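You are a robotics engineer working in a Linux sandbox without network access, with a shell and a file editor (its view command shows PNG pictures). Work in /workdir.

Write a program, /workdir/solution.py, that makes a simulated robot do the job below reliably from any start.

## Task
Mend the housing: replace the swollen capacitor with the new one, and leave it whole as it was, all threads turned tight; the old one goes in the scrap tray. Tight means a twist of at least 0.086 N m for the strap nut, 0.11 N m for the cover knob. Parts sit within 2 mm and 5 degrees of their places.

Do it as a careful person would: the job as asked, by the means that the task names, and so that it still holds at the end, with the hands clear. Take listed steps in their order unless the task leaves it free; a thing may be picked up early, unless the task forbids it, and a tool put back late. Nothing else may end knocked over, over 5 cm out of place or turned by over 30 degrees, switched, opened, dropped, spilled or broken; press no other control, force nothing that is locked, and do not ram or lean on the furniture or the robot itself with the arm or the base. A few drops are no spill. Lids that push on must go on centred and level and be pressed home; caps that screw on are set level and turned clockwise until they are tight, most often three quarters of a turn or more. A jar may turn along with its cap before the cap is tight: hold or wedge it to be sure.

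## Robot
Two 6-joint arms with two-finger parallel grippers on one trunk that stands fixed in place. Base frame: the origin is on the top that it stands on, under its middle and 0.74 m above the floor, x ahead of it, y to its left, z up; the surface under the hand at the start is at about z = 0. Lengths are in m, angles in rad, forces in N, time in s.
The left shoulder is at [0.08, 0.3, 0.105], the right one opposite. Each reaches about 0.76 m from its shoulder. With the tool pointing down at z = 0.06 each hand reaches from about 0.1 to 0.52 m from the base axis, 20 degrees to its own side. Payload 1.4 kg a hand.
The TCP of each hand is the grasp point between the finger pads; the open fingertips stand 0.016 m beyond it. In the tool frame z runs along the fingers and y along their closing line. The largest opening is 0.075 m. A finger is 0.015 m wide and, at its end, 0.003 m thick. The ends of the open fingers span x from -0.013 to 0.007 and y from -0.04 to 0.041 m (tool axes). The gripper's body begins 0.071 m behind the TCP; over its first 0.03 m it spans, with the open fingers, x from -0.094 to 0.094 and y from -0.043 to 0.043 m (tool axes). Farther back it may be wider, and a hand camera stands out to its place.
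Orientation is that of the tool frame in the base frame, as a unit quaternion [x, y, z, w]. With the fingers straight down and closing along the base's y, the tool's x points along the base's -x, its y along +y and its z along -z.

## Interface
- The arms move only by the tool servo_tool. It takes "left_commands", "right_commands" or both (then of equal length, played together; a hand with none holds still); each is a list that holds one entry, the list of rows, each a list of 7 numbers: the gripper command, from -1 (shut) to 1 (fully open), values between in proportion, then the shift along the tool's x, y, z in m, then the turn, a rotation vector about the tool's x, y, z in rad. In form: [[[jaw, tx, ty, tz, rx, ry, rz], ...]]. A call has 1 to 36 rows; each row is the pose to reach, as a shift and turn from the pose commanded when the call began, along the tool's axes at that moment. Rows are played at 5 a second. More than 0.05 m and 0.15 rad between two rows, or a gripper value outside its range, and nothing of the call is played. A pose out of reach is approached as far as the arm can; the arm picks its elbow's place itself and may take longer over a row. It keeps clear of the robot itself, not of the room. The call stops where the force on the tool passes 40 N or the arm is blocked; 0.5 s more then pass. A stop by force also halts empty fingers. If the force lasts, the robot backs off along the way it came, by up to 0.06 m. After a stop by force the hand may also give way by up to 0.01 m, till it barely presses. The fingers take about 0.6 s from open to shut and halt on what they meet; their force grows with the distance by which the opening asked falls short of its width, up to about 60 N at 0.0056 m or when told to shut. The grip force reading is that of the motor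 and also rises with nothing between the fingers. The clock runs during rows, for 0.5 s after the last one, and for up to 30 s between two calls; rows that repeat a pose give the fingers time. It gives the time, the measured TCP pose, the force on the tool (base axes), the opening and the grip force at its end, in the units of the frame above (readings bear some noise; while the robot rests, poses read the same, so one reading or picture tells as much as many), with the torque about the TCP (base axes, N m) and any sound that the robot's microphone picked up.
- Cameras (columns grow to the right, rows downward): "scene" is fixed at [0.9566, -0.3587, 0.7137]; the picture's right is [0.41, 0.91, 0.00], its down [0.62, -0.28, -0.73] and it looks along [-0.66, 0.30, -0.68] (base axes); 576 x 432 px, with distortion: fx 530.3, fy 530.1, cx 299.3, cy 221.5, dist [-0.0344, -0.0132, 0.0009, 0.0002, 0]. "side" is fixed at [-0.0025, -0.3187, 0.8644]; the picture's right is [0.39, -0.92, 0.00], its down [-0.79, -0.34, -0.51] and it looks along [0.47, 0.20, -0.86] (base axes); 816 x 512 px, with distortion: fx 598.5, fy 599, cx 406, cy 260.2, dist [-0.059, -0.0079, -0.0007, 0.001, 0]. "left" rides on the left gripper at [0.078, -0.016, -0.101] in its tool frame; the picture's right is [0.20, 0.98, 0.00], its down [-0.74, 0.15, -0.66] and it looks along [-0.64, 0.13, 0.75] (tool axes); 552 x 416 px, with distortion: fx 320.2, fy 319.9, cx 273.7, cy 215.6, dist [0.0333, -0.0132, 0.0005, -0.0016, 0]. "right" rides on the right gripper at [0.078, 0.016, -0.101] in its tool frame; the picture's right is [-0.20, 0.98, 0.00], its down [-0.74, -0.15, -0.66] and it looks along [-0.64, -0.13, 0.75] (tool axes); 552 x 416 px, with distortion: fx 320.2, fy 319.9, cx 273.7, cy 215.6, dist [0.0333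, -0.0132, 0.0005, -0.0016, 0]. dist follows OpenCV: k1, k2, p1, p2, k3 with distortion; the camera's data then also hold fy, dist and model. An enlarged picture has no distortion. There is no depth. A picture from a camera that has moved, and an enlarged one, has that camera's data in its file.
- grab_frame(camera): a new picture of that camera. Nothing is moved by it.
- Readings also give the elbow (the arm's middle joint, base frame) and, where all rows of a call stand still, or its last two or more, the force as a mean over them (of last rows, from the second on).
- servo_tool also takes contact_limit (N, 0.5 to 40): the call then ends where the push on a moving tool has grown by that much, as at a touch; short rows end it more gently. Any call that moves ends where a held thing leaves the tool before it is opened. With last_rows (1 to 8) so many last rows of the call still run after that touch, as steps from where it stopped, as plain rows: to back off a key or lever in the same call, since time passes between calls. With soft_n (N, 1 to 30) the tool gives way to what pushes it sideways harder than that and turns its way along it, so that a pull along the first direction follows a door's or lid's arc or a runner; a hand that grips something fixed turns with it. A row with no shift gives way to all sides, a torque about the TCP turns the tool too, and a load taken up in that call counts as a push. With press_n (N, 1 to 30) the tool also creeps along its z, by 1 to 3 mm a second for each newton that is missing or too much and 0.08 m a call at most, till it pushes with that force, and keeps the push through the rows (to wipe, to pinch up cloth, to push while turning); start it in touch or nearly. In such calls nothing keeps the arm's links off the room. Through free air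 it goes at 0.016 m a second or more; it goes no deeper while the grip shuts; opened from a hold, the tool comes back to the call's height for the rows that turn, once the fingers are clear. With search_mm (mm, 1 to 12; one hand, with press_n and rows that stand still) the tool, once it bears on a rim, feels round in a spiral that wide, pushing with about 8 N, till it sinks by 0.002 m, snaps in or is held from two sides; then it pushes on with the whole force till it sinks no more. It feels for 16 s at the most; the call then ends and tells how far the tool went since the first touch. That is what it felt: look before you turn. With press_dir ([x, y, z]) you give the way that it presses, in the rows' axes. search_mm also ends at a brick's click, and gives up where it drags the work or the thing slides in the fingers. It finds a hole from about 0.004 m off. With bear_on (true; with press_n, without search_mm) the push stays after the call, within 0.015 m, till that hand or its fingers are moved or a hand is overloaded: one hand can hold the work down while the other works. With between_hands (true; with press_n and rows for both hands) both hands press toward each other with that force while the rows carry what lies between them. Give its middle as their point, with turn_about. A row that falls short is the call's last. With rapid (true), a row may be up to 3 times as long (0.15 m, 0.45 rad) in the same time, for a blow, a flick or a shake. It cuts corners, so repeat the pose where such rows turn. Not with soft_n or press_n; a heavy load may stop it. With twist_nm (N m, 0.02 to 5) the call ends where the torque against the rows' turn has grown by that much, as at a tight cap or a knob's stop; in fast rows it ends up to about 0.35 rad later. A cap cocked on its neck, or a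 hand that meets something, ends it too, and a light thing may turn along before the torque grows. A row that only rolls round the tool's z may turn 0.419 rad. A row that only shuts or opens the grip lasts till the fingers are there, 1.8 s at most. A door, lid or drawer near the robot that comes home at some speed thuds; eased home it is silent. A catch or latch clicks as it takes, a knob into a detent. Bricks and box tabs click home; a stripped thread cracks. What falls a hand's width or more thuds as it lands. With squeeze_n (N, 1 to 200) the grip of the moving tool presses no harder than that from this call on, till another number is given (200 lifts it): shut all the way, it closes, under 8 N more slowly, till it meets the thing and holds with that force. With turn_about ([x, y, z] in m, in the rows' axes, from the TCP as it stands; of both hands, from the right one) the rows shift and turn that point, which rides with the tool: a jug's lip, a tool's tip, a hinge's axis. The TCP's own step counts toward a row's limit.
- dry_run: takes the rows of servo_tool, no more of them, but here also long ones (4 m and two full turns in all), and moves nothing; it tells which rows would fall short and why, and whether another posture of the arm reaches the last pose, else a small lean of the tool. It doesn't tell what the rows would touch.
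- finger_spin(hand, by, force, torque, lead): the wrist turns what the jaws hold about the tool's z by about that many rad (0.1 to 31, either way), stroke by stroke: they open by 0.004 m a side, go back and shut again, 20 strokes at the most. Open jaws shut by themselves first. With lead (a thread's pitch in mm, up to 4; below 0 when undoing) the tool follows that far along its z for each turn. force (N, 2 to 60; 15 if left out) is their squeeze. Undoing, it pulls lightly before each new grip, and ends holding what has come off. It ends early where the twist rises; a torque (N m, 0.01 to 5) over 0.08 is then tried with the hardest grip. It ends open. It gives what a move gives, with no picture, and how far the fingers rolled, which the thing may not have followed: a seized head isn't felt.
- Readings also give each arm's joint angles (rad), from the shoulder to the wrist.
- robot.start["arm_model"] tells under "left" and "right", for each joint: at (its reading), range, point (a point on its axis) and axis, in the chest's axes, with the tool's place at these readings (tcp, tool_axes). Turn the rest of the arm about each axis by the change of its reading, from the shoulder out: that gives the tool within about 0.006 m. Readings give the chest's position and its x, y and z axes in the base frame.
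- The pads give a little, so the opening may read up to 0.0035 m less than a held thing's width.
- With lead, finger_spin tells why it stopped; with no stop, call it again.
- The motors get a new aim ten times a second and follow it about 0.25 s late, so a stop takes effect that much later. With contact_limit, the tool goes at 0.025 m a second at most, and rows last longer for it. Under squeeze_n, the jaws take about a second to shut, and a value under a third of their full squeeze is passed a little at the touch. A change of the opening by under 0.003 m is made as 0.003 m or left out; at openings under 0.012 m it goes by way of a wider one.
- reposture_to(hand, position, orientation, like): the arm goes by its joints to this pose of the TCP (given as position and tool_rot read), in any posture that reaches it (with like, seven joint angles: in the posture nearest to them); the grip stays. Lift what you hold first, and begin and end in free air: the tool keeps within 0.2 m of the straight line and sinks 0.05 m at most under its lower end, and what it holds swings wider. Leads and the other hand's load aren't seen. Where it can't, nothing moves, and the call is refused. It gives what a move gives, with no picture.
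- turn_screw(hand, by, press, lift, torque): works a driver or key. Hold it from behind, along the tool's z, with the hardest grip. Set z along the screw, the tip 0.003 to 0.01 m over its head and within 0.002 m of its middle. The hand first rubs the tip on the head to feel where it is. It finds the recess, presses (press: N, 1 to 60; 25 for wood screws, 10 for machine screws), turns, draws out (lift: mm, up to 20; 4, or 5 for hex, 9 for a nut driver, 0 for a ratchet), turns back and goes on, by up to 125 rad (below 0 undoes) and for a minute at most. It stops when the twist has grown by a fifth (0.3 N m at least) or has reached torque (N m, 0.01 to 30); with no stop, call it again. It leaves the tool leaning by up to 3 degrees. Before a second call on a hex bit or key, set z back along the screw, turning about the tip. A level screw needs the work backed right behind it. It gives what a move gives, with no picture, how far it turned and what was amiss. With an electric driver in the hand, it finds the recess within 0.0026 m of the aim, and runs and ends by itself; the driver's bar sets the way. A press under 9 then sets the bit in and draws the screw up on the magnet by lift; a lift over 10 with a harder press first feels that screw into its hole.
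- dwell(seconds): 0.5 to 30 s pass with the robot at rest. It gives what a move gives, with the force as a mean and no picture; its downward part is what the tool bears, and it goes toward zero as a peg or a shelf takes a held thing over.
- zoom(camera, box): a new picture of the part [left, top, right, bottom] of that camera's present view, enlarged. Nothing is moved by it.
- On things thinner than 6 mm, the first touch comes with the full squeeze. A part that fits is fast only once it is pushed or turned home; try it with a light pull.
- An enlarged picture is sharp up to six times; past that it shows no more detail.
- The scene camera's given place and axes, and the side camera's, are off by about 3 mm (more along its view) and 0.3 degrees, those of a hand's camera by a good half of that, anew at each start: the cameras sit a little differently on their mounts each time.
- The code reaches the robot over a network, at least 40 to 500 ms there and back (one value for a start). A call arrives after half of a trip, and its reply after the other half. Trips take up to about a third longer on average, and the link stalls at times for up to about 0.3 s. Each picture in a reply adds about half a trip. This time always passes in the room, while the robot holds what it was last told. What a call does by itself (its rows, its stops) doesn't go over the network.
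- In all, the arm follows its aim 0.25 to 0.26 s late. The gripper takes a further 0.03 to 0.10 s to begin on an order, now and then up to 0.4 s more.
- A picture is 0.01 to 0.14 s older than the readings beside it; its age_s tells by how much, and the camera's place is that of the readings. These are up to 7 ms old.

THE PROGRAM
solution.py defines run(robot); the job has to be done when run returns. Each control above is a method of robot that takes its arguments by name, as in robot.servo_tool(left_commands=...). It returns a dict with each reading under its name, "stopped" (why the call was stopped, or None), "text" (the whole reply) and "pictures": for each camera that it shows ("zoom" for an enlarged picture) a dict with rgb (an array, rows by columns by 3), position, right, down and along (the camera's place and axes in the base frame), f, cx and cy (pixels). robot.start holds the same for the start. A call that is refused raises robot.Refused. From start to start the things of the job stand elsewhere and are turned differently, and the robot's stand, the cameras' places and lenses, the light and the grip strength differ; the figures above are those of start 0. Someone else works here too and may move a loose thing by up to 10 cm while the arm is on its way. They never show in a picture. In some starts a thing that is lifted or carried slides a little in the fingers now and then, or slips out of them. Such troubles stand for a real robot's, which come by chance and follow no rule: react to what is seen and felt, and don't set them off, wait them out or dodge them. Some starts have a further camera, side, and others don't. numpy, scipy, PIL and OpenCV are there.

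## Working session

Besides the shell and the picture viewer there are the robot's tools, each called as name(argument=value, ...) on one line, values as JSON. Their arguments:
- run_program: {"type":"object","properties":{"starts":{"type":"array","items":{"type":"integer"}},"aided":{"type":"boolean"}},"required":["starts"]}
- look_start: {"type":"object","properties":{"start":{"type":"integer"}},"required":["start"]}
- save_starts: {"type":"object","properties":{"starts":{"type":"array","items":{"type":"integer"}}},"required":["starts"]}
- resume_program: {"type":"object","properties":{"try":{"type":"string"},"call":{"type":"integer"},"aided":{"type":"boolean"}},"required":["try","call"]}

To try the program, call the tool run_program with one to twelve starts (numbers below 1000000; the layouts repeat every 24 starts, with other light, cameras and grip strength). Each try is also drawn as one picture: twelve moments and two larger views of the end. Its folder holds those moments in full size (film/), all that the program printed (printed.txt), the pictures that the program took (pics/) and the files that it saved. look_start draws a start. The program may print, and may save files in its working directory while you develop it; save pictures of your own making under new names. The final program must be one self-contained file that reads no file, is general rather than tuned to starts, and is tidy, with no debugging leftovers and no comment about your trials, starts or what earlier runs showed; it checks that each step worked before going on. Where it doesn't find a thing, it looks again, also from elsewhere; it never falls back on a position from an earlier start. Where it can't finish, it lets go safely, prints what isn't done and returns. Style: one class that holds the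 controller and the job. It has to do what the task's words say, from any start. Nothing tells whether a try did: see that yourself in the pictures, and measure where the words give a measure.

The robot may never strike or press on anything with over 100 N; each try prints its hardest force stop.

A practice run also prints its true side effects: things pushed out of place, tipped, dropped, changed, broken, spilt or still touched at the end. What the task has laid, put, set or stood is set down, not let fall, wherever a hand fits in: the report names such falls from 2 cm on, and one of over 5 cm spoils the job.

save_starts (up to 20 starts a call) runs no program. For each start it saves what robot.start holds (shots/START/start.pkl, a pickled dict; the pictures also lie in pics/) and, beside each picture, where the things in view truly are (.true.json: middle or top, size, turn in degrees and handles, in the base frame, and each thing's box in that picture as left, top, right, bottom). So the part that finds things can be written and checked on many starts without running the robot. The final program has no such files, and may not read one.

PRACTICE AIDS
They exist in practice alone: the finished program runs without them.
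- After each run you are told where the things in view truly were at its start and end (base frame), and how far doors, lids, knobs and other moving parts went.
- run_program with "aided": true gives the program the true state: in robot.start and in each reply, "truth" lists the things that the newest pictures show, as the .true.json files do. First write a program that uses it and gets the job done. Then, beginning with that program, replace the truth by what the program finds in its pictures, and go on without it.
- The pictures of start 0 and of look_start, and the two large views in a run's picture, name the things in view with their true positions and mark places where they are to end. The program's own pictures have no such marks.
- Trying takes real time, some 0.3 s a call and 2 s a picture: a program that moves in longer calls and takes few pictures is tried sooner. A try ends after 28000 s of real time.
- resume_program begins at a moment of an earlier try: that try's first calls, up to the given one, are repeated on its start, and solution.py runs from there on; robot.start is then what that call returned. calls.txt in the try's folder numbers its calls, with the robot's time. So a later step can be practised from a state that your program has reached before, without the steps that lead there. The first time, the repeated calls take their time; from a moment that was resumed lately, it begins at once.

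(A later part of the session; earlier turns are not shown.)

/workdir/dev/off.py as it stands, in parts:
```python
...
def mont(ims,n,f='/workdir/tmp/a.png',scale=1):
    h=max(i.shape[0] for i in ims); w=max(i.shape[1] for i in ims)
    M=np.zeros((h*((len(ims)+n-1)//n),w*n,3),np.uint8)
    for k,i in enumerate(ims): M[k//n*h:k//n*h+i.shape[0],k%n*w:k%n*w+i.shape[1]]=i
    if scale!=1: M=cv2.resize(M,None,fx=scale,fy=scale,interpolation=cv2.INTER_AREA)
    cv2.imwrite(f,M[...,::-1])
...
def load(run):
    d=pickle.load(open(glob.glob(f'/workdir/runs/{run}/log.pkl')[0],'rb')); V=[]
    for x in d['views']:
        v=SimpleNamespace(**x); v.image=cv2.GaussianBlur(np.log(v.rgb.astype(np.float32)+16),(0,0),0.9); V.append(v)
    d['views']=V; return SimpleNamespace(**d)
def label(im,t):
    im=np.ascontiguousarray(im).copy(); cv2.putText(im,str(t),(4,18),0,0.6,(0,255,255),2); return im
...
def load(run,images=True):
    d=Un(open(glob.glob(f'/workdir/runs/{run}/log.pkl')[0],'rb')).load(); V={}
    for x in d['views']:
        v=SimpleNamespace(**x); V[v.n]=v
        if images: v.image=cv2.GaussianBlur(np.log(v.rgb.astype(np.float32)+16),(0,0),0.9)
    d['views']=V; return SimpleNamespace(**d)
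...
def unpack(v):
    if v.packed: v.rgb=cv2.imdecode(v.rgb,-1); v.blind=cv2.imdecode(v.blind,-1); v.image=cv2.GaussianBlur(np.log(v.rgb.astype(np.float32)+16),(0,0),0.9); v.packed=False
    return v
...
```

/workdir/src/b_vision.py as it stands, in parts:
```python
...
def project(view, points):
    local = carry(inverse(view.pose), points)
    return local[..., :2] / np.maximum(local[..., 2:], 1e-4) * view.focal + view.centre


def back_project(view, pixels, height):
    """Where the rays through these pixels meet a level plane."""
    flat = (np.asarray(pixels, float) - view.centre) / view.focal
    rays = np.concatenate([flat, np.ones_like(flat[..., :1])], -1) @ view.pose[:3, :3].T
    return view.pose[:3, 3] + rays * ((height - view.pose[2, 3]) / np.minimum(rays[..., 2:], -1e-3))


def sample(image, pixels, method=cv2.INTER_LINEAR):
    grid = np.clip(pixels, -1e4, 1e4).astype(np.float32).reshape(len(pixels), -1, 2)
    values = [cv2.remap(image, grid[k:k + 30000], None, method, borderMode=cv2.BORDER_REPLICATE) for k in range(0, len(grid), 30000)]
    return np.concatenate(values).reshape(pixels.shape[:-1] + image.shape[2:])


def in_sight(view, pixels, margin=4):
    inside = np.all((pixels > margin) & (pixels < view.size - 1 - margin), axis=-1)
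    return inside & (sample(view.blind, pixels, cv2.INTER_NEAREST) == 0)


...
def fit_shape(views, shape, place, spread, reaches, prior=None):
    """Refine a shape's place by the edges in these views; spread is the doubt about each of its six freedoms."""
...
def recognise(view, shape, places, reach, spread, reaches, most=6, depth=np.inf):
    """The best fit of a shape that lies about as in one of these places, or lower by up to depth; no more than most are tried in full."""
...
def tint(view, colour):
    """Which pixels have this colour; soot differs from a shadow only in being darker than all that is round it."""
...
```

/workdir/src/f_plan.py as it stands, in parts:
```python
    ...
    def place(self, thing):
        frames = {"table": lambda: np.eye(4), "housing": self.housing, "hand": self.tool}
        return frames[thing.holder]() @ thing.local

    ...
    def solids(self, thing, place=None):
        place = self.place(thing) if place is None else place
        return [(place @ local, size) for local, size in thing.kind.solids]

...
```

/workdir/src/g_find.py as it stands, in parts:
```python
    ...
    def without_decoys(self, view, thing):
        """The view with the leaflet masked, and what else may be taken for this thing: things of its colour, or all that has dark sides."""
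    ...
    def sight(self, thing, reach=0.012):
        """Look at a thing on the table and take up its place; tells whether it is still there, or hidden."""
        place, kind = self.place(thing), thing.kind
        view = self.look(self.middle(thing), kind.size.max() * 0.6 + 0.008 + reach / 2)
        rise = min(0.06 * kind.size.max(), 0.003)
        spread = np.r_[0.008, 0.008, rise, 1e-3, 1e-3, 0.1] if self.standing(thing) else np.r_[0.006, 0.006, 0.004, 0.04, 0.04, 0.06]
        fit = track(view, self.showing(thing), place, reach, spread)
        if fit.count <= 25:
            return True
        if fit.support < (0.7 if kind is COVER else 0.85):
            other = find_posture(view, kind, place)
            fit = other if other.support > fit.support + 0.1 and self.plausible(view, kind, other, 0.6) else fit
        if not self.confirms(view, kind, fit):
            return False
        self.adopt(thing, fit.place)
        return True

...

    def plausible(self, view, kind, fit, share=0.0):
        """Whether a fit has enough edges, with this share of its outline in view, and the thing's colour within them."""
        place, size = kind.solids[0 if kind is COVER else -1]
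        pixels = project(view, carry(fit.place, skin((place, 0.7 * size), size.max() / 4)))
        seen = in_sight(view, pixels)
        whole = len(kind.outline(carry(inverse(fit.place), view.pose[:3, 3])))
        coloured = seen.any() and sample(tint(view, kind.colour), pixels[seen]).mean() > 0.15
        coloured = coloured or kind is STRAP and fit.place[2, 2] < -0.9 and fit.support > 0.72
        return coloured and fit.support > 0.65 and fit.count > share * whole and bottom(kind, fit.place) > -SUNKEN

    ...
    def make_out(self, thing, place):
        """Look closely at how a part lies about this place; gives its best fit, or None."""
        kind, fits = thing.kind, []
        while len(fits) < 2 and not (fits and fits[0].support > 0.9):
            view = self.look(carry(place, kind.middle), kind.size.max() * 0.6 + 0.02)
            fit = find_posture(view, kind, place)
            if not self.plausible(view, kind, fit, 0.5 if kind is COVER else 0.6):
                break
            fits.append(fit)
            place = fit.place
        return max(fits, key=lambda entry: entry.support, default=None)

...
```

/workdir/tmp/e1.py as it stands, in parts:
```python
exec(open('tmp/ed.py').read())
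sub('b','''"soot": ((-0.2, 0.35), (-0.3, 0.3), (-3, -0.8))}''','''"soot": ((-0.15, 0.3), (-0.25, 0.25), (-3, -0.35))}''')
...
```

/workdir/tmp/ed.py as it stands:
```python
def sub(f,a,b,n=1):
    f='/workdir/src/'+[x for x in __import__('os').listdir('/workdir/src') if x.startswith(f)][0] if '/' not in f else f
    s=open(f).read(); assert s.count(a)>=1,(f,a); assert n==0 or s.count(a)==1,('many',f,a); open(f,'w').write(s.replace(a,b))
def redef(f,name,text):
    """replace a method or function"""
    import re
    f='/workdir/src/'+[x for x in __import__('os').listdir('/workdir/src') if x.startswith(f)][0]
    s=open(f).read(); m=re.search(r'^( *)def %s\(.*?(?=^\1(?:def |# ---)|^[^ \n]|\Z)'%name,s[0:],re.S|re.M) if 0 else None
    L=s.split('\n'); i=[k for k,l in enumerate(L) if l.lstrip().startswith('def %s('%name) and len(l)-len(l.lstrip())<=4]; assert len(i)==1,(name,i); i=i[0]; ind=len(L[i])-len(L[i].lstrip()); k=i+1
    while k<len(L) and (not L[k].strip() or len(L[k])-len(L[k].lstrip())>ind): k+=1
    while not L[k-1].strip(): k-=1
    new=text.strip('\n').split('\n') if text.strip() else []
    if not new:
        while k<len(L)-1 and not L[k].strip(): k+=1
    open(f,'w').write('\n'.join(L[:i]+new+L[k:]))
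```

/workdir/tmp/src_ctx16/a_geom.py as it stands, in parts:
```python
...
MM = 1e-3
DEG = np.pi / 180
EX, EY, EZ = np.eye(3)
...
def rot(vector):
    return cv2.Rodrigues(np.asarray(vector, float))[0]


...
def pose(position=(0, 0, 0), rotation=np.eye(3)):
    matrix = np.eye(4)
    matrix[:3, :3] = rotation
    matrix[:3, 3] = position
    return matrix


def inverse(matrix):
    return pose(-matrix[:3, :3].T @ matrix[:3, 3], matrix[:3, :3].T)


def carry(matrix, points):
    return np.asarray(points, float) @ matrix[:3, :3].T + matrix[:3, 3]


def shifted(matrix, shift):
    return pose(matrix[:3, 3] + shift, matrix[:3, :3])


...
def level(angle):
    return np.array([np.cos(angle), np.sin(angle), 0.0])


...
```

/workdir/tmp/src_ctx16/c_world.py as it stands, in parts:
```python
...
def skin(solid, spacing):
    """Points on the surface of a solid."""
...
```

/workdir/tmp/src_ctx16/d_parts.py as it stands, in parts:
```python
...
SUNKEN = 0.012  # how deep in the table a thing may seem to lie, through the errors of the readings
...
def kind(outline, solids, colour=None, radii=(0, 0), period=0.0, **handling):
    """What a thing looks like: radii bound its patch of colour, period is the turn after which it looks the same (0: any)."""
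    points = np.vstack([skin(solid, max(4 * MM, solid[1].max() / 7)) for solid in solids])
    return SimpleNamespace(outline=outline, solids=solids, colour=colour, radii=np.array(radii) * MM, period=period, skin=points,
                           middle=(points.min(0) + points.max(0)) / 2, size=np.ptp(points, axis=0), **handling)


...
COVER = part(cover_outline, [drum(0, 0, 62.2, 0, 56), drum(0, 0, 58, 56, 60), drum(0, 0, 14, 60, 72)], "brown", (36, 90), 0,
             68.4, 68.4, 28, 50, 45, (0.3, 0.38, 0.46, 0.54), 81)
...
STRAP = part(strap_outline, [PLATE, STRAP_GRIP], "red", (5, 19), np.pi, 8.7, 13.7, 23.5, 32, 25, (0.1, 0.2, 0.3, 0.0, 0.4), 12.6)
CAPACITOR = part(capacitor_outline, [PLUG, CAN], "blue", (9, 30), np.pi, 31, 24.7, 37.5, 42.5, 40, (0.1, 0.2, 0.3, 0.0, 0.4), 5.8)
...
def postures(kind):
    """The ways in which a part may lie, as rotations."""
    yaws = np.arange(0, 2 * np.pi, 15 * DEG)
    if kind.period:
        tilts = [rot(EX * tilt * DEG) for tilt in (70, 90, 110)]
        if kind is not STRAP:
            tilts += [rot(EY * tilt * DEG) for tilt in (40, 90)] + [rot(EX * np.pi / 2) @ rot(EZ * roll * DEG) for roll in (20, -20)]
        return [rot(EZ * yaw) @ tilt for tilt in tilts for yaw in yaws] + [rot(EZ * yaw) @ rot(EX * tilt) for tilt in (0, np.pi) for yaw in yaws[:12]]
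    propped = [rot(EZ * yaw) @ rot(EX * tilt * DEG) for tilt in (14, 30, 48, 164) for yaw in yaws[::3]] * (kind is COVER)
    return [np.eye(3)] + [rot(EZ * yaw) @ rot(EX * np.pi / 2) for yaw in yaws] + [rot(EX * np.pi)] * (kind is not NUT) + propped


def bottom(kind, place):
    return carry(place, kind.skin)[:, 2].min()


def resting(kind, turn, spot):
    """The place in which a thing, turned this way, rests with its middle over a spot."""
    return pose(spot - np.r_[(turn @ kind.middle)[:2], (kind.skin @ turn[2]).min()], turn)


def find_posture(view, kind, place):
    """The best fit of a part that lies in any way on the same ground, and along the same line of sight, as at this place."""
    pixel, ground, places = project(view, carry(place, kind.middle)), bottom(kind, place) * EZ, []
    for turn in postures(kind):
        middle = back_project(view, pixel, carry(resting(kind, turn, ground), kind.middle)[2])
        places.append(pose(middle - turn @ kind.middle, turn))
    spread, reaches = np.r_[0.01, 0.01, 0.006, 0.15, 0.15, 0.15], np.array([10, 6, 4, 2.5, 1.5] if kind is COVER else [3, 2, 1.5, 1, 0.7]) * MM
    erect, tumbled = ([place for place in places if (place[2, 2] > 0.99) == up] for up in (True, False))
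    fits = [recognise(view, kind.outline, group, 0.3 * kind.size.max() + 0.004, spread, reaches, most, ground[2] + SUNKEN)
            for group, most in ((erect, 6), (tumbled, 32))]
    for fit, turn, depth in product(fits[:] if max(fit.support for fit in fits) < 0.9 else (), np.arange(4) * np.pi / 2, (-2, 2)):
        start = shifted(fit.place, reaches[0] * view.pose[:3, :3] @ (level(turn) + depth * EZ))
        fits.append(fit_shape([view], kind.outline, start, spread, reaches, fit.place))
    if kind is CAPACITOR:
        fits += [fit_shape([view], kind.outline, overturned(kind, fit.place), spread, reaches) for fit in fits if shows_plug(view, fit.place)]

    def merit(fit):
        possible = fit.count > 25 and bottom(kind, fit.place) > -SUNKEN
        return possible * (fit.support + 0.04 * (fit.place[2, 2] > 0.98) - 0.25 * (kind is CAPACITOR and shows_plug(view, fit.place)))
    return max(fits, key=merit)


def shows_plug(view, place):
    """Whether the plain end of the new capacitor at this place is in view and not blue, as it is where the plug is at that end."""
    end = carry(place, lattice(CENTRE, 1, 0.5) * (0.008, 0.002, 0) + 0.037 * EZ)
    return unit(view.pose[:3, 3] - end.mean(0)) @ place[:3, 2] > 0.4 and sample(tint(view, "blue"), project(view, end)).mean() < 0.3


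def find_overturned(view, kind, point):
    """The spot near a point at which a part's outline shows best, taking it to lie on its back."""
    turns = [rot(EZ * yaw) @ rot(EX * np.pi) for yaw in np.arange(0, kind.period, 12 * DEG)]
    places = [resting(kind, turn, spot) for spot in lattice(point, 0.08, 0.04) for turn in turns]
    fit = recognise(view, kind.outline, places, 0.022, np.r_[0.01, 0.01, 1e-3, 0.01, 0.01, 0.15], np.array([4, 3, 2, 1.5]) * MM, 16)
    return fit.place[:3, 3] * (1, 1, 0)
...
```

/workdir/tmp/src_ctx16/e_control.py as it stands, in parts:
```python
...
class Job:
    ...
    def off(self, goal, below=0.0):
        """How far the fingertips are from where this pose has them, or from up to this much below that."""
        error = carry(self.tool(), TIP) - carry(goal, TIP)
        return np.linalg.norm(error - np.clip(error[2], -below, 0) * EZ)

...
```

```bash
cd /workdir; python3 - <<'EOF'
exec(open('/workdir/dev/off.py').read())
d=load('070_start238',False); ims=[]
for n in (47,48,50,51,52,55):
    v=unpack(d.views[n]); f=f'/workdir/runs/070_start238/v{n:03d}.jpg'
    im=cv2.imread(f)[...,::-1] if os.path.exists(f) else v.rgb
    ims.append(label(cv2.resize(im,(552,416)),str(n)))
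mont(ims,3,scale=.85)
EOF
```

```text
Traceback (most recent call last):
  File "<stdin>", line 5, in <module>
NameError: name 'os' is not defined. Did you forget to import 'os'?
```

```bash
cd /workdir; cat > tmp/sv.py <<'EOF'
exec(open('/workdir/dev/off.py').read())
import os
run=sys.argv[3]; d=load(run,False); ims=[]
for n in map(int,sys.argv[4:]):
    v=unpack(d.views[n]); f=f'/workdir/runs/{run}/v{n:03d}.jpg'
    im=cv2.imread(f)[...,::-1] if os.path.exists(f) else v.rgb
    ims.append(label(cv2.resize(im,(552,416)),str(n)))
mont(ims,int(sys.argv[1]),scale=float(sys.argv[2]))
EOF
python3 tmp/sv.py 3 .85 070_start238 47 48 50 51 52 55
```

```text
(no output)
```

View /workdir/tmp/a.png

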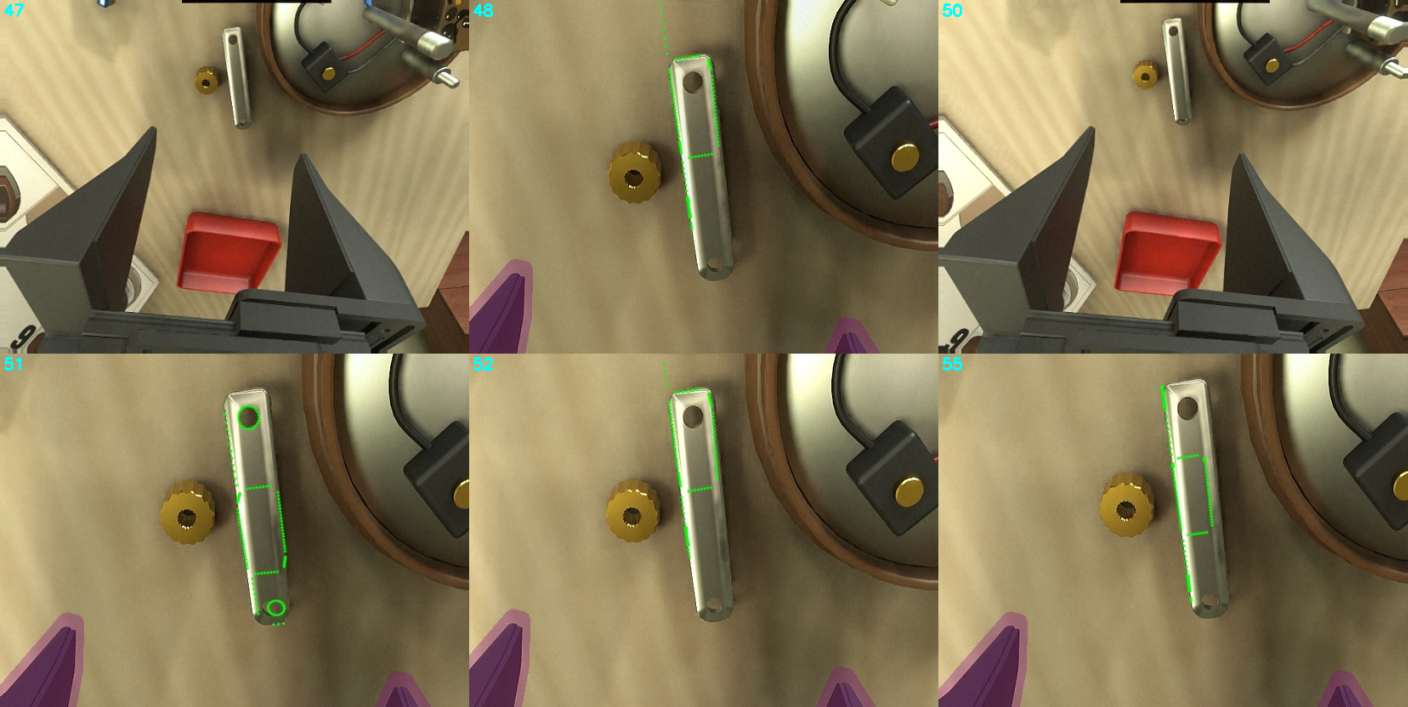

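```bash
cd /workdir; cat tmp/mo.py; echo ----; cat tmp/mo2.py; grep -n "def recognise" -A32 src/b_vision.py
```

```text
"""collect make_out views"""
exec(open('/workdir/dev/off.py').read())
out=[]
for f in sorted(glob.glob('/workdir/runs/0[45]*_start*/log.pkl')):
    run=f.split('/')[-2]
    try: d=load(run,False)
    except Exception as e: continue
    for s in d.sights:
        if s.fn=='make_out':
            v=d.views[s.v]; key={'old':'swollen'}.get(s.name.split()[0],s.name.split()[0])
            c=[x for n,x in v.truth.items() if 'centre' in x and key in n and not(s.name=='cover' and 'knob' in n)]
            if not c: continue
            eye=v.pose[:3,3]; ray=v.pose[:3,:3]@np.r_[(v.size/2-v.centre)/v.focal,1]; ray=unit(ray)
            def miss(x): w=np.array(x['centre'])-eye; return np.linalg.norm(w-ray*(w@ray))
            x=min(c,key=miss)
            out.append(dict(run=run,name=s.name,kind=[k for k,q in KINDS.items() if q is s.kind][0],view=vars(v),truth=x,miss=miss(x),after=s.after,prior=s.prior))
pickle.dump(out,open('/workdir/tmp/mo.pkl','wb'))
import collections
print(collections.Counter((o['kind'],o['miss']<0.025) for o in out))
print(out[0]['truth'])
----
exec(open('/workdir/dev/off.py').read())
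import os
for a in sys.argv[2:]: exec(open(a).read())
from multiprocessing import Pool
O=[o for o in pickle.load(open('/workdir/tmp/mo.pkl','rb')) if o['miss']<0.025 and o['kind'] in sys.argv[1].split(',')]
seen={}; 
for o in O: seen.setdefault((o['run'][4:],o['name'],tuple(o['truth']['centre']),tuple(np.round(o['view']['pose'][:3,3],2))),o)
O=list(seen.values())
def one(k):
    o=O[k]; v=unpack(SimpleNamespace(**o['view'])); kind=KINDS[o['kind']]; rng=np.random.default_rng(k)
    g=o['truth']['foot_top_z'][0]; g=0.011 if 0.008<g<0.025 else 0.0 if g<0.008 else g
    m=back_project(v,v.size/2,g+kind.middle[2])+np.r_[rng.uniform(-.005,.005,2),0]
    t=time.process_time(); f=find_posture(v,kind,pose(m-kind.middle)); t=time.process_time()-t
    return k,f.place,f.support,f.count,t
if __name__=="__main__":
    ONLY=[int(x) for x in os.environ.get("ONLY","").split()] or range(len(O))
    R=Pool(2).map(one,ONLY); ims=[]; bad=0
    for k,P,sup,n,t in R:
        o=O[k]; tilt=np.arccos(np.clip(P[2,2],-1,1))/DEG; tt=o['truth']['tilt']; wrong=min(abs(tilt-tt),abs(180-tilt-tt) if o['kind'] in('NUT','KNOB') else 999)>14
        bad+=wrong
        if wrong or sup<0.8 or "ONLY" in os.environ:
            print(k,o['run'],o['kind'],'v',o['view']['n'],'sup %.2f n%d tilt %.0f/%.0f'%(sup,n,tilt,tt),'WRONG' if wrong else '')
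            if len(ims)<20: v=unpack(SimpleNamespace(**o['view'])); ims.append(label(cv2.resize(draw(v,KINDS[o['kind']].outline,P,1),(400,300),interpolation=cv2.INTER_AREA),'%d %.2f %.0f/%.0f'%(k,sup,tilt,tt)))
    print(len(R),'wrong',bad,'cpu %.1f'%np.mean([r[4] for r in R]))
    if ims: mont(ims,4)
250:def recognise(view, shape, places, reach, spread, reaches, most=6, depth=np.inf):
251-    """The best fit of a shape that lies about as in one of these places, or lower by up to depth; no more than most are tried in full."""
252-    slid = sorted((slide_shape(view, shape, place, reach, 8) + (place[2, 3],) for place in places), key=lambda entry: -entry[1])
253-    fits = []
254-    for place, _, height in slid[:most]:
255-        place = pose(back_project(view, project(view, place[:3, 3]), height), place[:3, :3])
256-        fits.append(fit_shape([view], shape, place, spread, reaches))
257-        fits[-1].support *= fits[-1].place[2, 3] > height - depth
258-        if len(fits) >= max(6, most / 2) and max(fit.support for fit in fits) > 0.9:
259-            break
260-    return max(fits, key=lambda fit: fit.count * (fit.support - 0.6) if fit.support > 0.6 else fit.support - 0.6)
261-
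262-
263-def scan(view, shape, place, reach):
264-    """The best fit of a large round thing that stands anywhere within reach of this place."""
265-    places = [shifted(place, point) for point in lattice(CENTRE, reach, 0.04)]
266-    return recognise(view, shape, places, 0.03, np.r_[0.02, 0.02, 0.003, 1e-3, 1e-3, 1e-3], np.array([8, 5, 3, 2, 1.5]) * MM)
267-
268-
269-# Ranges of log(red / green), log(blue / green) and log brightness, all relative to the table's wood.
270-WOOD = np.array([0.11, -0.25])
271-COLOURS = {"wood": ((-0.045, 0.07), (-0.1, 0.07), (-0.38, 0.6)), "board": ((0.015, 0.1), (-0.13, -0.01), (-0.7, 0.1)),
272-           "brown": ((0.1, 0.35), (-0.27, 0.06), (-1.4, 0.1)), "brass": ((-0.2, 0.5), (-3, -0.28), (-3, 1)),
273-           "red": ((0.38, 3), (-1.3, 0.3), (-3, 1)), "blue": ((-3, -0.1), (0.3, 3), (-3, 1)),
274-           "soot": ((-0.15, 0.3), (-0.25, 0.25), (-3, -0.35))}
275-
276-
277-def tint(view, colour):
278-    """Which pixels have this colour; soot differs from a shadow only in being darker than all that is round it."""
279-    if not hasattr(view, "tones"):
280-        tones = np.dstack([view.image[..., ::2] - view.image[..., 1:2], view.image.mean(-1)])
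281-        wood = tones[(np.abs(tones[..., :2] - WOOD) < (0.08, 0.1)).all(-1) & (tones[..., 2] > 4.3)]
282-        wood = wood[wood[:, 2] >= np.percentile(wood[:, 2], 40)] if len(wood) > 5000 else np.array([[*WOOD, 5.1]])
```

```bash
cd /workdir; sed -i "s#runs/0\[45\]\*_start#runs/0[4-9]*_start#" tmp/mo.py; time python3 tmp/mo.py; time python3 tmp/mo2.py STRAP
```

```text
Counter({('CAPACITOR', np.True_): 416, ('SWOLLEN', np.False_): 294, ('NUT', np.True_): 78, ('STRAP', np.False_): 64, ('COVER', np.False_): 60, ('STRAP', np.True_): 46, ('NUT', np.False_): 32, ('KNOB', np.True_): 28, ('SWOLLEN', np.True_): 17, ('COVER', np.True_): 16, ('KNOB', np.False_): 14, ('CAPACITOR', np.False_): 6})
{'name': 'new capacitor', 'centre': [0.653, 0.001, 0.015], 'size': [0.038, 0.02, 0.037], 'yaw': 68.0, 'tilt': 90, 'foot_top_z': [0.0, 0.03]}
9 058_start153 STRAP v 55 sup 0.70 n141 tilt 109/0 WRONG
10 065_start175 STRAP v 45 sup 0.74 n142 tilt 114/14 WRONG
11 065_start175 STRAP v 51 sup 0.74 n126 tilt 91/14 WRONG
12 065_start175 STRAP v 58 sup 0.73 n141 tilt 83/14 WRONG
13 065_start175 STRAP v 69 sup 0.68 n141 tilt 80/14 WRONG
14 065_start175 STRAP v 74 sup 0.81 n140 tilt 98/14 WRONG
15 065_start175 STRAP v 79 sup 0.72 n141 tilt 99/14 WRONG
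16 065_start175 STRAP v 87 sup 0.73 n110 tilt 72/14 WRONG
22 066_start191 STRAP v 94 sup 0.71 n142 tilt 84/0 WRONG
29 070_start235 STRAP v 79 sup 0.63 n143 tilt 68/180 WRONG
30 070_start235 STRAP v 89 sup 0.61 n131 tilt 65/180 WRONG
31 070_start235 STRAP v 121 sup 0.65 n147 tilt 115/180 WRONG
32 070_start238 STRAP v 48 sup 0.83 n119 tilt 94/180 WRONG
33 070_start238 STRAP v 51 sup 0.83 n142 tilt 91/180 WRONG
34 wrong 14 cpu 1.2
real	0m13.238s
user	0m8.130s
sys	0m2.650s

real	0m23.752s
user	0m40.699s
sys	0m0.336s
```

```bash
cd /workdir; cat > tmp/e.py <<'EOF'
exec(open('tmp/ed.py').read())
sub('d','''    erect, tumbled = ([place for place in places if (place[2, 2] > 0.99) == up] for up in (True, False))
    fits = [recognise(view, kind.outline, group, 0.3 * kind.size.max() + 0.004, spread, reaches, most, ground[2] + SUNKEN)
            for group, most in ((erect, 6), (tumbled, 32))]
    for fit, turn, depth in product(fits[:] if max(fit.support for fit in fits) < 0.9 else (), np.arange(4) * np.pi / 2, (-2, 2)):
''','''
    def merit(fit):
        possible = fit.count > 25 and bottom(kind, fit.place) > -SUNKEN
        odd = kind is CAPACITOR and shows_plug(view, fit.place) or kind is STRAP and not shows_colour(view, kind, fit.place)
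        return possible * (fit.support + 0.04 * (fit.place[2, 2] > 0.98) - 0.25 * odd)

    groups = ([place for place in places if int(1.01 * place[2, 2]) == up] for up in (1, -1, 0))
    fits = [recognise(view, kind.outline, group, 0.3 * kind.size.max() + 0.004, spread, reaches, most, ground[2] + SUNKEN)
            for group, most in zip(groups, (6, 6, 32)) if group]
    for fit, turn, depth in product(fits[:] if max(map(merit, fits)) < 0.9 else (), np.arange(4) * np.pi / 2, (-2, 2)):
''')
sub('d','''if shows_plug(view, fit.place)]

    def merit(fit):
        possible = fit.count > 25 and bottom(kind, fit.place) > -SUNKEN
        return possible * (fit.support + 0.04 * (fit.place[2, 2] > 0.98) - 0.25 * (kind is CAPACITOR and shows_plug(view, fit.place)))
    return max(fits, key=merit)
''','''if shows_plug(view, fit.place)]
    return max(fits, key=merit)


def tinted(view, colour, points):
    """The share of these points, as far as they are in sight, that has this colour."""
    pixels = project(view, points)
    seen = in_sight(view, pixels)
    return sample(tint(view, colour), pixels[seen]).mean() if seen.any() else 0.0


def shows_colour(view, kind, place):
    """Whether a part at this place has its colour. The strap has it on its grip alone, which does not show when it lies on its back."""
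    body, size = kind.solids[0 if kind is COVER else -1]
    coloured = tinted(view, kind.colour, carry(place, skin((body, 0.7 * size), size.max() / 4))) > 0.15
    if kind is STRAP:
        return (coloured or place[2, 2] < -0.9) and tinted(view, kind.colour, carry(place, kind.skin[np.abs(kind.skin[:, 0]) > 0.022])) < 0.25
    return coloured
''')
sub('d','''sample(tint(view, "blue"), project(view, end)).mean() < 0.3''','''tinted(view, "blue", end) < 0.3''')
redef('g','plausible','''    def plausible(self, view, kind, fit, share=0.0):
        """Whether a fit has enough edges, with this share of its outline in view, and the thing's colour within them."""
        whole = len(kind.outline(carry(inverse(fit.place), view.pose[:3, 3])))
        least = 0.72 if kind is STRAP and fit.place[2, 2] < -0.9 else 0.65
        return fit.support > least and fit.count > share * whole and bottom(kind, fit.place) > -SUNKEN and shows_colour(view, kind, fit.place)
''')
EOF
python3 tmp/e.py; grep -n "def plausible" -A9 src/g_find.py; ./mk.sh; cp tmp/mo2.py tmp/mo4.py; head -5 dev/off.py | cut -c1-200; time python3 tmp/mo2.py STRAP
```

```text
188:    def plausible(self, view, kind, fit, share=0.0):
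189-        """Whether a fit has enough edges, with this share of its outline in view, and the thing's colour within them."""
190-        whole = len(kind.outline(carry(inverse(fit.place), view.pose[:3, 3])))
191-        least = 0.72 if kind is STRAP and fit.place[2, 2] < -0.9 else 0.65
192-        return fit.support > least and fit.count > share * whole and bottom(kind, fit.place) > -SUNKEN and shows_colour(view, kind, fit.place)
193-
194-    def confirms(self, view, kind, fit):
195-        """Whether a fit shows a thing where it was expected; a clear outline does so even where shade or gloss hides the colour."""
196-        return fit.support > 0.88 or self.plausible(view, kind, fit)
197-
ok
"""offline helpers: exec(open('dev/off.py').read())"""
import sys,pickle,glob,json,time
exec(''.join(open(f).read() for f in sorted(glob.glob('/workdir/src/[a-d]_*.py'))))
np.set_printoptions(precision=2, suppress=True, linewidth=170)
def toolof(rd,h): return pose(rd[h+'_position'],Rotation.from_quat(rd[h+'_tool_rot']).as_matrix())
9 058_start153 STRAP v 55 sup 0.70 n141 tilt 109/0 WRONG
10 065_start175 STRAP v 45 sup 0.74 n142 tilt 114/14 WRONG
11 065_start175 STRAP v 51 sup 0.60 n141 tilt 11/14 
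12 065_start175 STRAP v 58 sup 0.69 n142 tilt 11/14 
13 065_start175 STRAP v 69 sup 0.63 n82 tilt 158/14 WRONG
14 065_start175 STRAP v 74 sup 0.81 n140 tilt 98/14 WRONG
15 065_start175 STRAP v 79 sup 0.72 n141 tilt 99/14 WRONG
16 065_start175 STRAP v 87 sup 0.58 n143 tilt 5/14 
22 066_start191 STRAP v 94 sup 0.71 n142 tilt 84/0 WRONG
29 070_start235 STRAP v 79 sup 0.54 n122 tilt 177/180 
30 070_start235 STRAP v 89 sup 0.59 n122 tilt 170/180 
31 070_start235 STRAP v 121 sup 0.52 n119 tilt 179/180 
33 070_start238 STRAP v 51 sup 0.62 n122 tilt 177/180 
34 wrong 6 cpu 1.3
real	0m26.527s
user	0m46.768s
sys	0m0.306s
```

View /workdir/tmp/a.png

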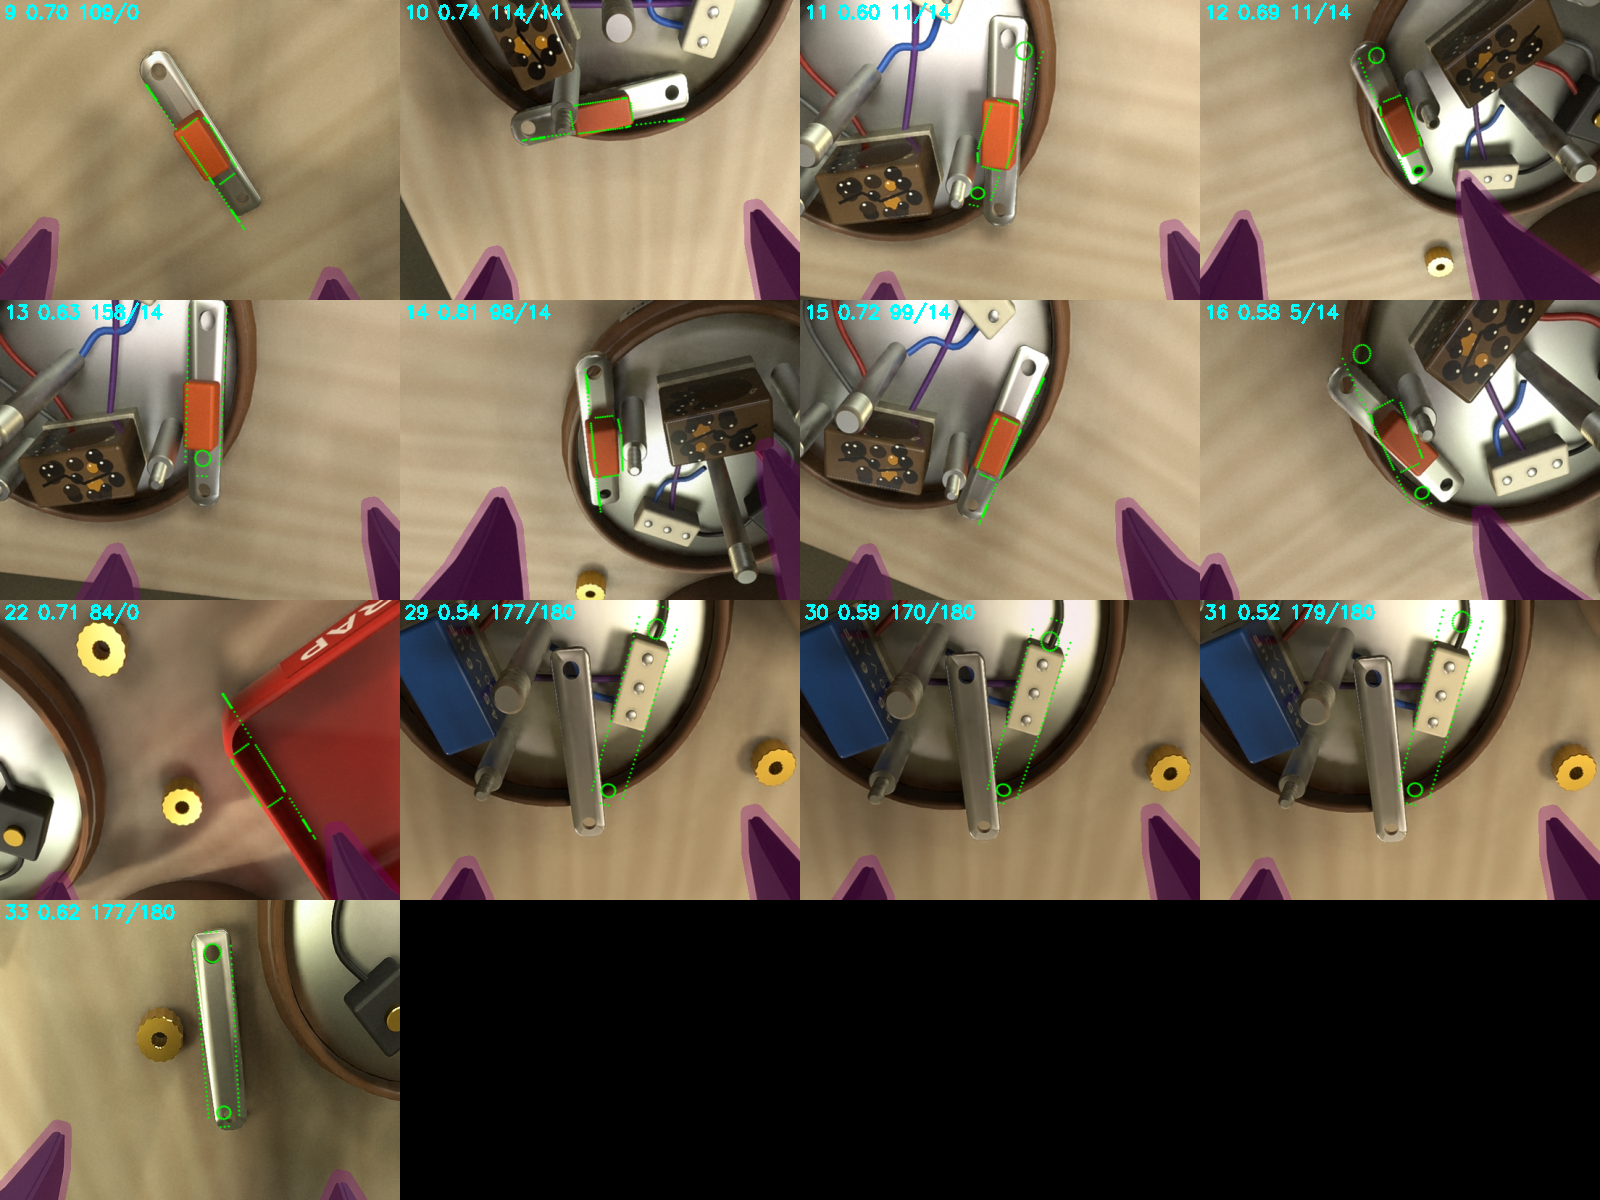

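```bash
cd /workdir; sed -n '/^def trace/,/^def scan/p' src/b_vision.py
```

```text
def trace(view, shape, place):
    """The visible points of a shape at this place, their pixels, their normals in the picture and polarities."""
    outline = shape(carry(inverse(place), view.pose[:3, 3]))
    points = carry(place, outline[:, :3])
    pixels = project(view, points)
    along = project(view, points + 1e-4 * outline[:, 3:6] @ place[:3, :3].T) - pixels
    out = project(view, points + 1e-4 * outline[:, 6:9] @ place[:3, :3].T) - pixels
    normals = unit(along[:, ::-1] * (1, -1))
    normals *= np.where((normals * out).sum(1) < 0, -1, 1)[:, None]
    seen = in_sight(view, pixels) if len(pixels) else np.zeros(0, bool)
    return points[seen], pixels[seen], normals[seen], outline[seen, 9]


def edge_strength(slopes, polarity):
    """How clear an edge these colour slopes make, from 0 to 1."""
    size = np.sqrt((slopes ** 2).mean(-1))
    size = np.where(polarity * slopes.mean(-1) < 0, 0, size)
    return size / (size + 0.05)


def measure_edges(view, shape, place, reach):
    """For each point of the shape, how far the nearest clear edge lies (m), and how a nudge of the shape changes that."""
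    points, pixels, normals, polarity = trace(view, shape, place)
    if len(points) < 3:
        return np.zeros((0, 6)), np.zeros(0), np.zeros(0), np.zeros(0)
    local = carry(inverse(view.pose), points)
    grain = local[:, 2] / view.focal[0]
    steps = np.arange(-1, 1.001, 1 / np.ceil(max(2.5, reach / np.median(grain)) * 1.5))
    span = np.maximum(2.5, reach / grain)
    line = pixels[:, None] + (steps * span[:, None])[..., None] * normals[:, None]
    sideways = normals[:, None, ::-1] * (1, -1)
    profile = sum(sample(view.image, line + k * sideways, cv2.INTER_CUBIC) for k in (-2, -0.7, 0.7, 2)) / 4
    spacing = span * (steps[1] - steps[0])
    strength = edge_strength(np.gradient(profile, axis=1) / spacing[:, None, None], polarity[:, None])
    left, middle, right = strength[:, :-2], strength[:, 1:-1], strength[:, 2:]
    crests = np.where((middle >= left) & (middle > right), middle * (1 - 0.4 * steps[1:-1] ** 2), 0)
    rows, best = np.arange(len(points)), crests.argmax(1)
    left, middle, right = left[rows, best], middle[rows, best], right[rows, best]
    fine = np.clip(0.5 * (left - right) / np.minimum(left - 2 * middle + right, -1e-9), -0.5, 0.5)
    gaps = (steps[best + 1] * span + fine * spacing) * grain
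    rates = np.c_[normals, -(normals * local[:, :2]).sum(1) / local[:, 2]] @ view.pose[:3, :3].T
    rates = np.c_[rates, np.cross(points - place[:3, 3], rates)]
    return rates, gaps, np.clip((crests[rows, best] - 0.15) / 0.3, 0, 1), grain


def fit_shape(views, shape, place, spread, reaches, prior=None):
    """Refine a shape's place by the edges in these views; spread is the doubt about each of its six freedoms."""
    prior = place if prior is None else prior
    stiffness = np.diag(1 / np.square(spread))
    information, support, count = np.zeros((6, 6)), 0.0, 0
    for reach in reaches:
        rates, gaps, clarity, grain = map(np.concatenate, zip(*(measure_edges(view, shape, place, reach) for view in views)))
        count = len(gaps)
        if count < 6:
            break
        noise = np.hypot(np.hypot(0.4 * grain, 0.08 * MM), reach / 12)
        step = np.zeros(6)
        for tolerance in (8, 4, 2.5, 2, 2):
            agreement = 1 / (1 + ((gaps - rates @ step) / (tolerance * noise)) ** 2) ** 2
            weighted = rates.T * (clarity * agreement / noise ** 2) / 4
            information = weighted @ rates
            step = np.linalg.solve(information + stiffness, weighted @ gaps + stiffness @ difference(prior, place))
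        place = nudged(place, step)
        support = (clarity * (np.abs(gaps - rates @ step) < 3 * noise)).mean()
    return SimpleNamespace(place=place, information=information, support=support, count=count)


def shift_scores(view, shape, place, shifts, blur=1.0):
    """How well the shape's outline meets edges when it is moved in the picture by each of these pixel shifts."""
    _, pixels, normals, polarity = trace(view, shape, place)
    if len(pixels) < 6:
        return np.zeros(len(shifts))
    cache = view.__dict__.setdefault("slopes", {})
    if blur not in cache:
        soft = cv2.GaussianBlur(view.image, (0, 0), blur)
        cache[blur] = [cv2.Sobel(soft, cv2.CV_32F, dx, 1 - dx) * np.float32(np.hypot(1, blur) / 8) for dx in (1, 0)]
    moved = pixels[:, None] + shifts
    slopes = sum(sample(part, moved) * normals[:, k, None, None].astype(np.float32) for k, part in enumerate(cache[blur]))
    return edge_strength(slopes, polarity[:, None]).sum(0) / (len(pixels) + 10)


def slide_shape(view, shape, place, reach, count=12):
    """Slide a shape across the line of sight to where its outline meets the most edges; gives place and score."""
    grain = carry(inverse(view.pose), place[:3, 3])[2] / view.focal[0]
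    steps = np.linspace(-1, 1, 2 * count + 1) * reach / grain
    shifts = np.stack(np.meshgrid(steps, steps), -1).reshape(-1, 2)
    scores = shift_scores(view, shape, place, shifts, max(1.0, round(0.5 * (steps[1] - steps[0]))))
    return shifted(place, view.pose[:3, :2] @ shifts[scores.argmax()] * grain), scores.max()


def track(view, shape, place, reach, spread):
    """The best fit of a shape that lies within reach of this place."""
    reaches = np.array([2.5, 1.5, 1, 0.7]) * MM
    starts = [place] + [slide_shape(view, shape, place, share * reach)[0] for share in (1, 0.5)]
    return max((fit_shape([view], shape, start, spread, reaches, place) for start in starts), key=lambda fit: fit.support)


def seek(view, shape, place, reach, spread, reaches):
    """The best fit of a large shape that lies within reach of this place, and may be somewhat nearer or farther than it."""
    count = round(reach / 0.016)
    starts = (slide_shape(view, shape, shifted(place, 0.008 * step * view.pose[:3, 2]), reach)[0] for step in range(-count, count + 1))
    return max((fit_shape([view], shape, start, spread, reaches) for start in starts), key=lambda fit: fit.support)


def recognise(view, shape, places, reach, spread, reaches, most=6, depth=np.inf):
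    """The best fit of a shape that lies about as in one of these places, or lower by up to depth; no more than most are tried in full."""
    slid = sorted((slide_shape(view, shape, place, reach, 8) + (place[2, 3],) for place in places), key=lambda entry: -entry[1])
    fits = []
    for place, _, height in slid[:most]:
        place = pose(back_project(view, project(view, place[:3, 3]), height), place[:3, :3])
        fits.append(fit_shape([view], shape, place, spread, reaches))
        fits[-1].support *= fits[-1].place[2, 3] > height - depth
        if len(fits) >= max(6, most / 2) and max(fit.support for fit in fits) > 0.9:
            break
    return max(fits, key=lambda fit: fit.count * (fit.support - 0.6) if fit.support > 0.6 else fit.support - 0.6)


def scan(view, shape, place, reach):
```

```bash
cd /workdir; cat > tmp/v1.py <<'EOF'
def postures(kind):
    yaws = np.arange(0, 2 * np.pi, 15 * DEG)
    if kind.period:
        tilts = [rot(EX * tilt * DEG) for tilt in (70, 90, 110)]
        if kind is not STRAP:
            tilts += [rot(EY * tilt * DEG) for tilt in (40, 90)] + [rot(EX * np.pi / 2) @ rot(EZ * roll * DEG) for roll in (20, -20)]
        flat = np.arange(0, np.pi, (5 if kind is STRAP else 15) * DEG)
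        return [rot(EZ * yaw) @ tilt for tilt in tilts for yaw in yaws] + [rot(EZ * yaw) @ rot(EX * tilt) for tilt in (0, np.pi) for yaw in flat]
def find_posture(view, kind, place):
    pixel, ground, places = project(view, carry(place, kind.middle)), bottom(kind, place) * EZ, []
    for turn, rise in product(postures(kind), RISES):
        middle = back_project(view, pixel, carry(resting(kind, turn, ground), kind.middle)[2] + rise)
        places.append(pose(middle - turn @ kind.middle, turn))
    spread, reaches = np.r_[0.01, 0.01, 0.006, 0.15, 0.15, 0.15], np.array([10, 6, 4, 2.5, 1.5] if kind is COVER else [3, 2, 1.5, 1, 0.7]) * MM
    def merit(fit):
        possible = fit.count > 25 and bottom(kind, fit.place) > -SUNKEN
        odd = kind is CAPACITOR and shows_plug(view, fit.place) or kind is STRAP and not shows_colour(view, kind, fit.place)
        return possible * (fit.support + 0.04 * (fit.place[2, 2] > 0.98) - 0.25 * odd - SIDE*(abs(fit.place[2,2])<.7))
    groups = ([place for place in places if int(1.01 * place[2, 2]) == up] for up in (1, -1, 0))
    fits = [recognise(view, kind.outline, group, 0.3 * kind.size.max() + 0.004, spread, reaches, most, ground[2] + SUNKEN)
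            for group, most in zip(groups, MOST) if group]
    for fit, turn, depth in product(fits[:] if max(map(merit, fits)) < 0.9 else (), np.arange(4) * np.pi / 2, (-2, 2)):
        start = shifted(fit.place, reaches[0] * view.pose[:3, :3] @ (level(turn) + depth * EZ))
        fits.append(fit_shape([view], kind.outline, start, spread, reaches, fit.place))
    return max(fits, key=merit)
RISES=(0,0.012); MOST=(16,16,32); SIDE=0
EOF
time python3 tmp/mo2.py STRAP tmp/v1.py
```

```text
10 065_start175 STRAP v 45 sup 0.73 n147 tilt 9/14 
12 065_start175 STRAP v 58 sup 0.70 n142 tilt 9/14 
15 065_start175 STRAP v 79 sup 0.91 n122 tilt 169/14 WRONG
16 065_start175 STRAP v 87 sup 0.94 n122 tilt 166/14 WRONG
22 066_start191 STRAP v 94 sup 0.78 n141 tilt 83/0 WRONG
29 070_start235 STRAP v 79 sup 0.57 n139 tilt 174/180 
30 070_start235 STRAP v 89 sup 0.59 n122 tilt 170/180 
31 070_start235 STRAP v 121 sup 0.56 n122 tilt 176/180 
33 070_start238 STRAP v 51 sup 0.80 n122 tilt 166/180 WRONG
34 wrong 4 cpu 2.7
real	0m52.837s
user	1m31.377s
sys	0m0.298s
```

```bash
cd /workdir; cat > tmp/e.py <<'EOF'
exec(open('tmp/ed.py').read())
sub('d','''        return [rot(EZ * yaw) @ tilt for tilt in tilts for yaw in yaws] + [rot(EZ * yaw) @ rot(EX * tilt) for tilt in (0, np.pi) for yaw in yaws[:12]]
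''','''        flat = product(np.arange(0, np.pi, (5 if kind is STRAP else 15) * DEG), (0, np.pi))
        return [rot(EZ * yaw) @ tilt for tilt in tilts for yaw in yaws] + [rot(EZ * yaw) @ rot(EX * tilt) for yaw, tilt in flat]
''')
sub('d','''    for turn in postures(kind):
        middle = back_project(view, pixel, carry(resting(kind, turn, ground), kind.middle)[2])
''','''    for turn, propped in product(postures(kind), (0, 0.012) if kind is STRAP else (0,)):
        middle = back_project(view, pixel, carry(resting(kind, turn, ground), kind.middle)[2] + propped)
''')
sub('d','zip(groups, (6, 6, 32))','zip(groups, (16, 16, 32))')
sub('d','''        return (coloured or place[2, 2] < -0.9) and tinted(view, kind.colour, carry(place, kind.skin[np.abs(kind.skin[:, 0]) > 0.022])) < 0.25
''','''        back = place[2, 2] < -0.9
        steel = np.outer((-8, -4, 0, 4, 8) if back else (-36, -30, -24, 24, 30, 36), EX * MM)
        return (coloured or back) and tinted(view, kind.colour, carry(place, steel)) < 0.25
''')
sub('g','''            fit = find_posture(view, kind, place)
            if not self.plausible(view, kind, fit, 0.5''','''            view = self.without_decoys(view, thing) if kind is STRAP else view
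            fit = find_posture(view, kind, place)
            if not self.plausible(view, kind, fit, 0.5''')
EOF
python3 tmp/e.py; time python3 tmp/mo2.py STRAP; python3 tmp/mo2.py NUT,KNOB,COVER,SWOLLEN | cut -c1-80
```

```text
10 065_start175 STRAP v 45 sup 0.73 n147 tilt 9/14 
12 065_start175 STRAP v 58 sup 0.70 n142 tilt 9/14 
22 066_start191 STRAP v 94 sup 0.78 n141 tilt 83/0 WRONG
29 070_start235 STRAP v 79 sup 0.57 n139 tilt 174/180 
30 070_start235 STRAP v 89 sup 0.59 n122 tilt 170/180 
31 070_start235 STRAP v 121 sup 0.56 n122 tilt 176/180 
33 070_start238 STRAP v 51 sup 0.80 n122 tilt 166/180 WRONG
34 wrong 2 cpu 2.8
16 042_start16 SWOLLEN v 43 sup 0.89 n138 tilt 73/90 WRONG
27 046_start131 NUT v 70 sup 0.30 n97 tilt 93/0 WRONG
29 047_start0 KNOB v 26 sup 0.78 n37 tilt 4/180 
30 047_start0 KNOB v 37 sup 0.70 n97 tilt 72/0 WRONG
31 047_start0 KNOB v 39 sup 0.64 n74 tilt 5/0 
32 047_start0 KNOB v 46 sup 0.68 n98 tilt 79/0 WRONG
34 047_start1 SWOLLEN v 65 sup 0.59 n76 tilt 7/90 WRONG
35 047_start1 SWOLLEN v 72 sup 0.63 n98 tilt 4/90 WRONG
36 047_start1 SWOLLEN v 102 sup 0.60 n97 tilt 8/90 WRONG
53 057_start142 KNOB v 24 sup 0.79 n123 tilt 178/0 
56 057_start147 COVER v 27 sup 0.46 n191 tilt 153/44 WRONG
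58 057_start147 COVER v 38 sup 0.44 n228 tilt 93/44 WRONG
63 064_start174 NUT v 38 sup 0.79 n97 tilt 5/0 
90 070_start230 NUT v 75 sup 0.74 n98 tilt 93/59 WRONG
91 070_start230 NUT v 81 sup 0.74 n97 tilt 107/59 WRONG
92 070_start230 NUT v 93 sup 0.74 n98 tilt 78/59 WRONG
93 070_start230 NUT v 108 sup 0.79 n97 tilt 101/59 WRONG
94 070_start230 NUT v 111 sup 0.78 n97 tilt 94/59 WRONG
95 070_start230 NUT v 120 sup 0.79 n98 tilt 101/59 WRONG
96 070_start230 NUT v 130 sup 0.74 n96 tilt 8/45 WRONG
97 070_start230 NUT v 133 sup 0.70 n95 tilt 8/45 WRONG
98 070_start230 NUT v 145 sup 0.69 n96 tilt 7/33 WRONG
99 070_start230 NUT v 148 sup 0.70 n97 tilt 6/33 WRONG
105 070_start233 SWOLLEN v 63 sup 0.89 n102 tilt 4/90 WRONG
112 070_start237 NUT v 89 sup 0.74 n97 tilt 86/0 WRONG
117 wrong 21 cpu 0.9
real	0m54.857s
user	1m35.468s
sys	0m0.429s
```

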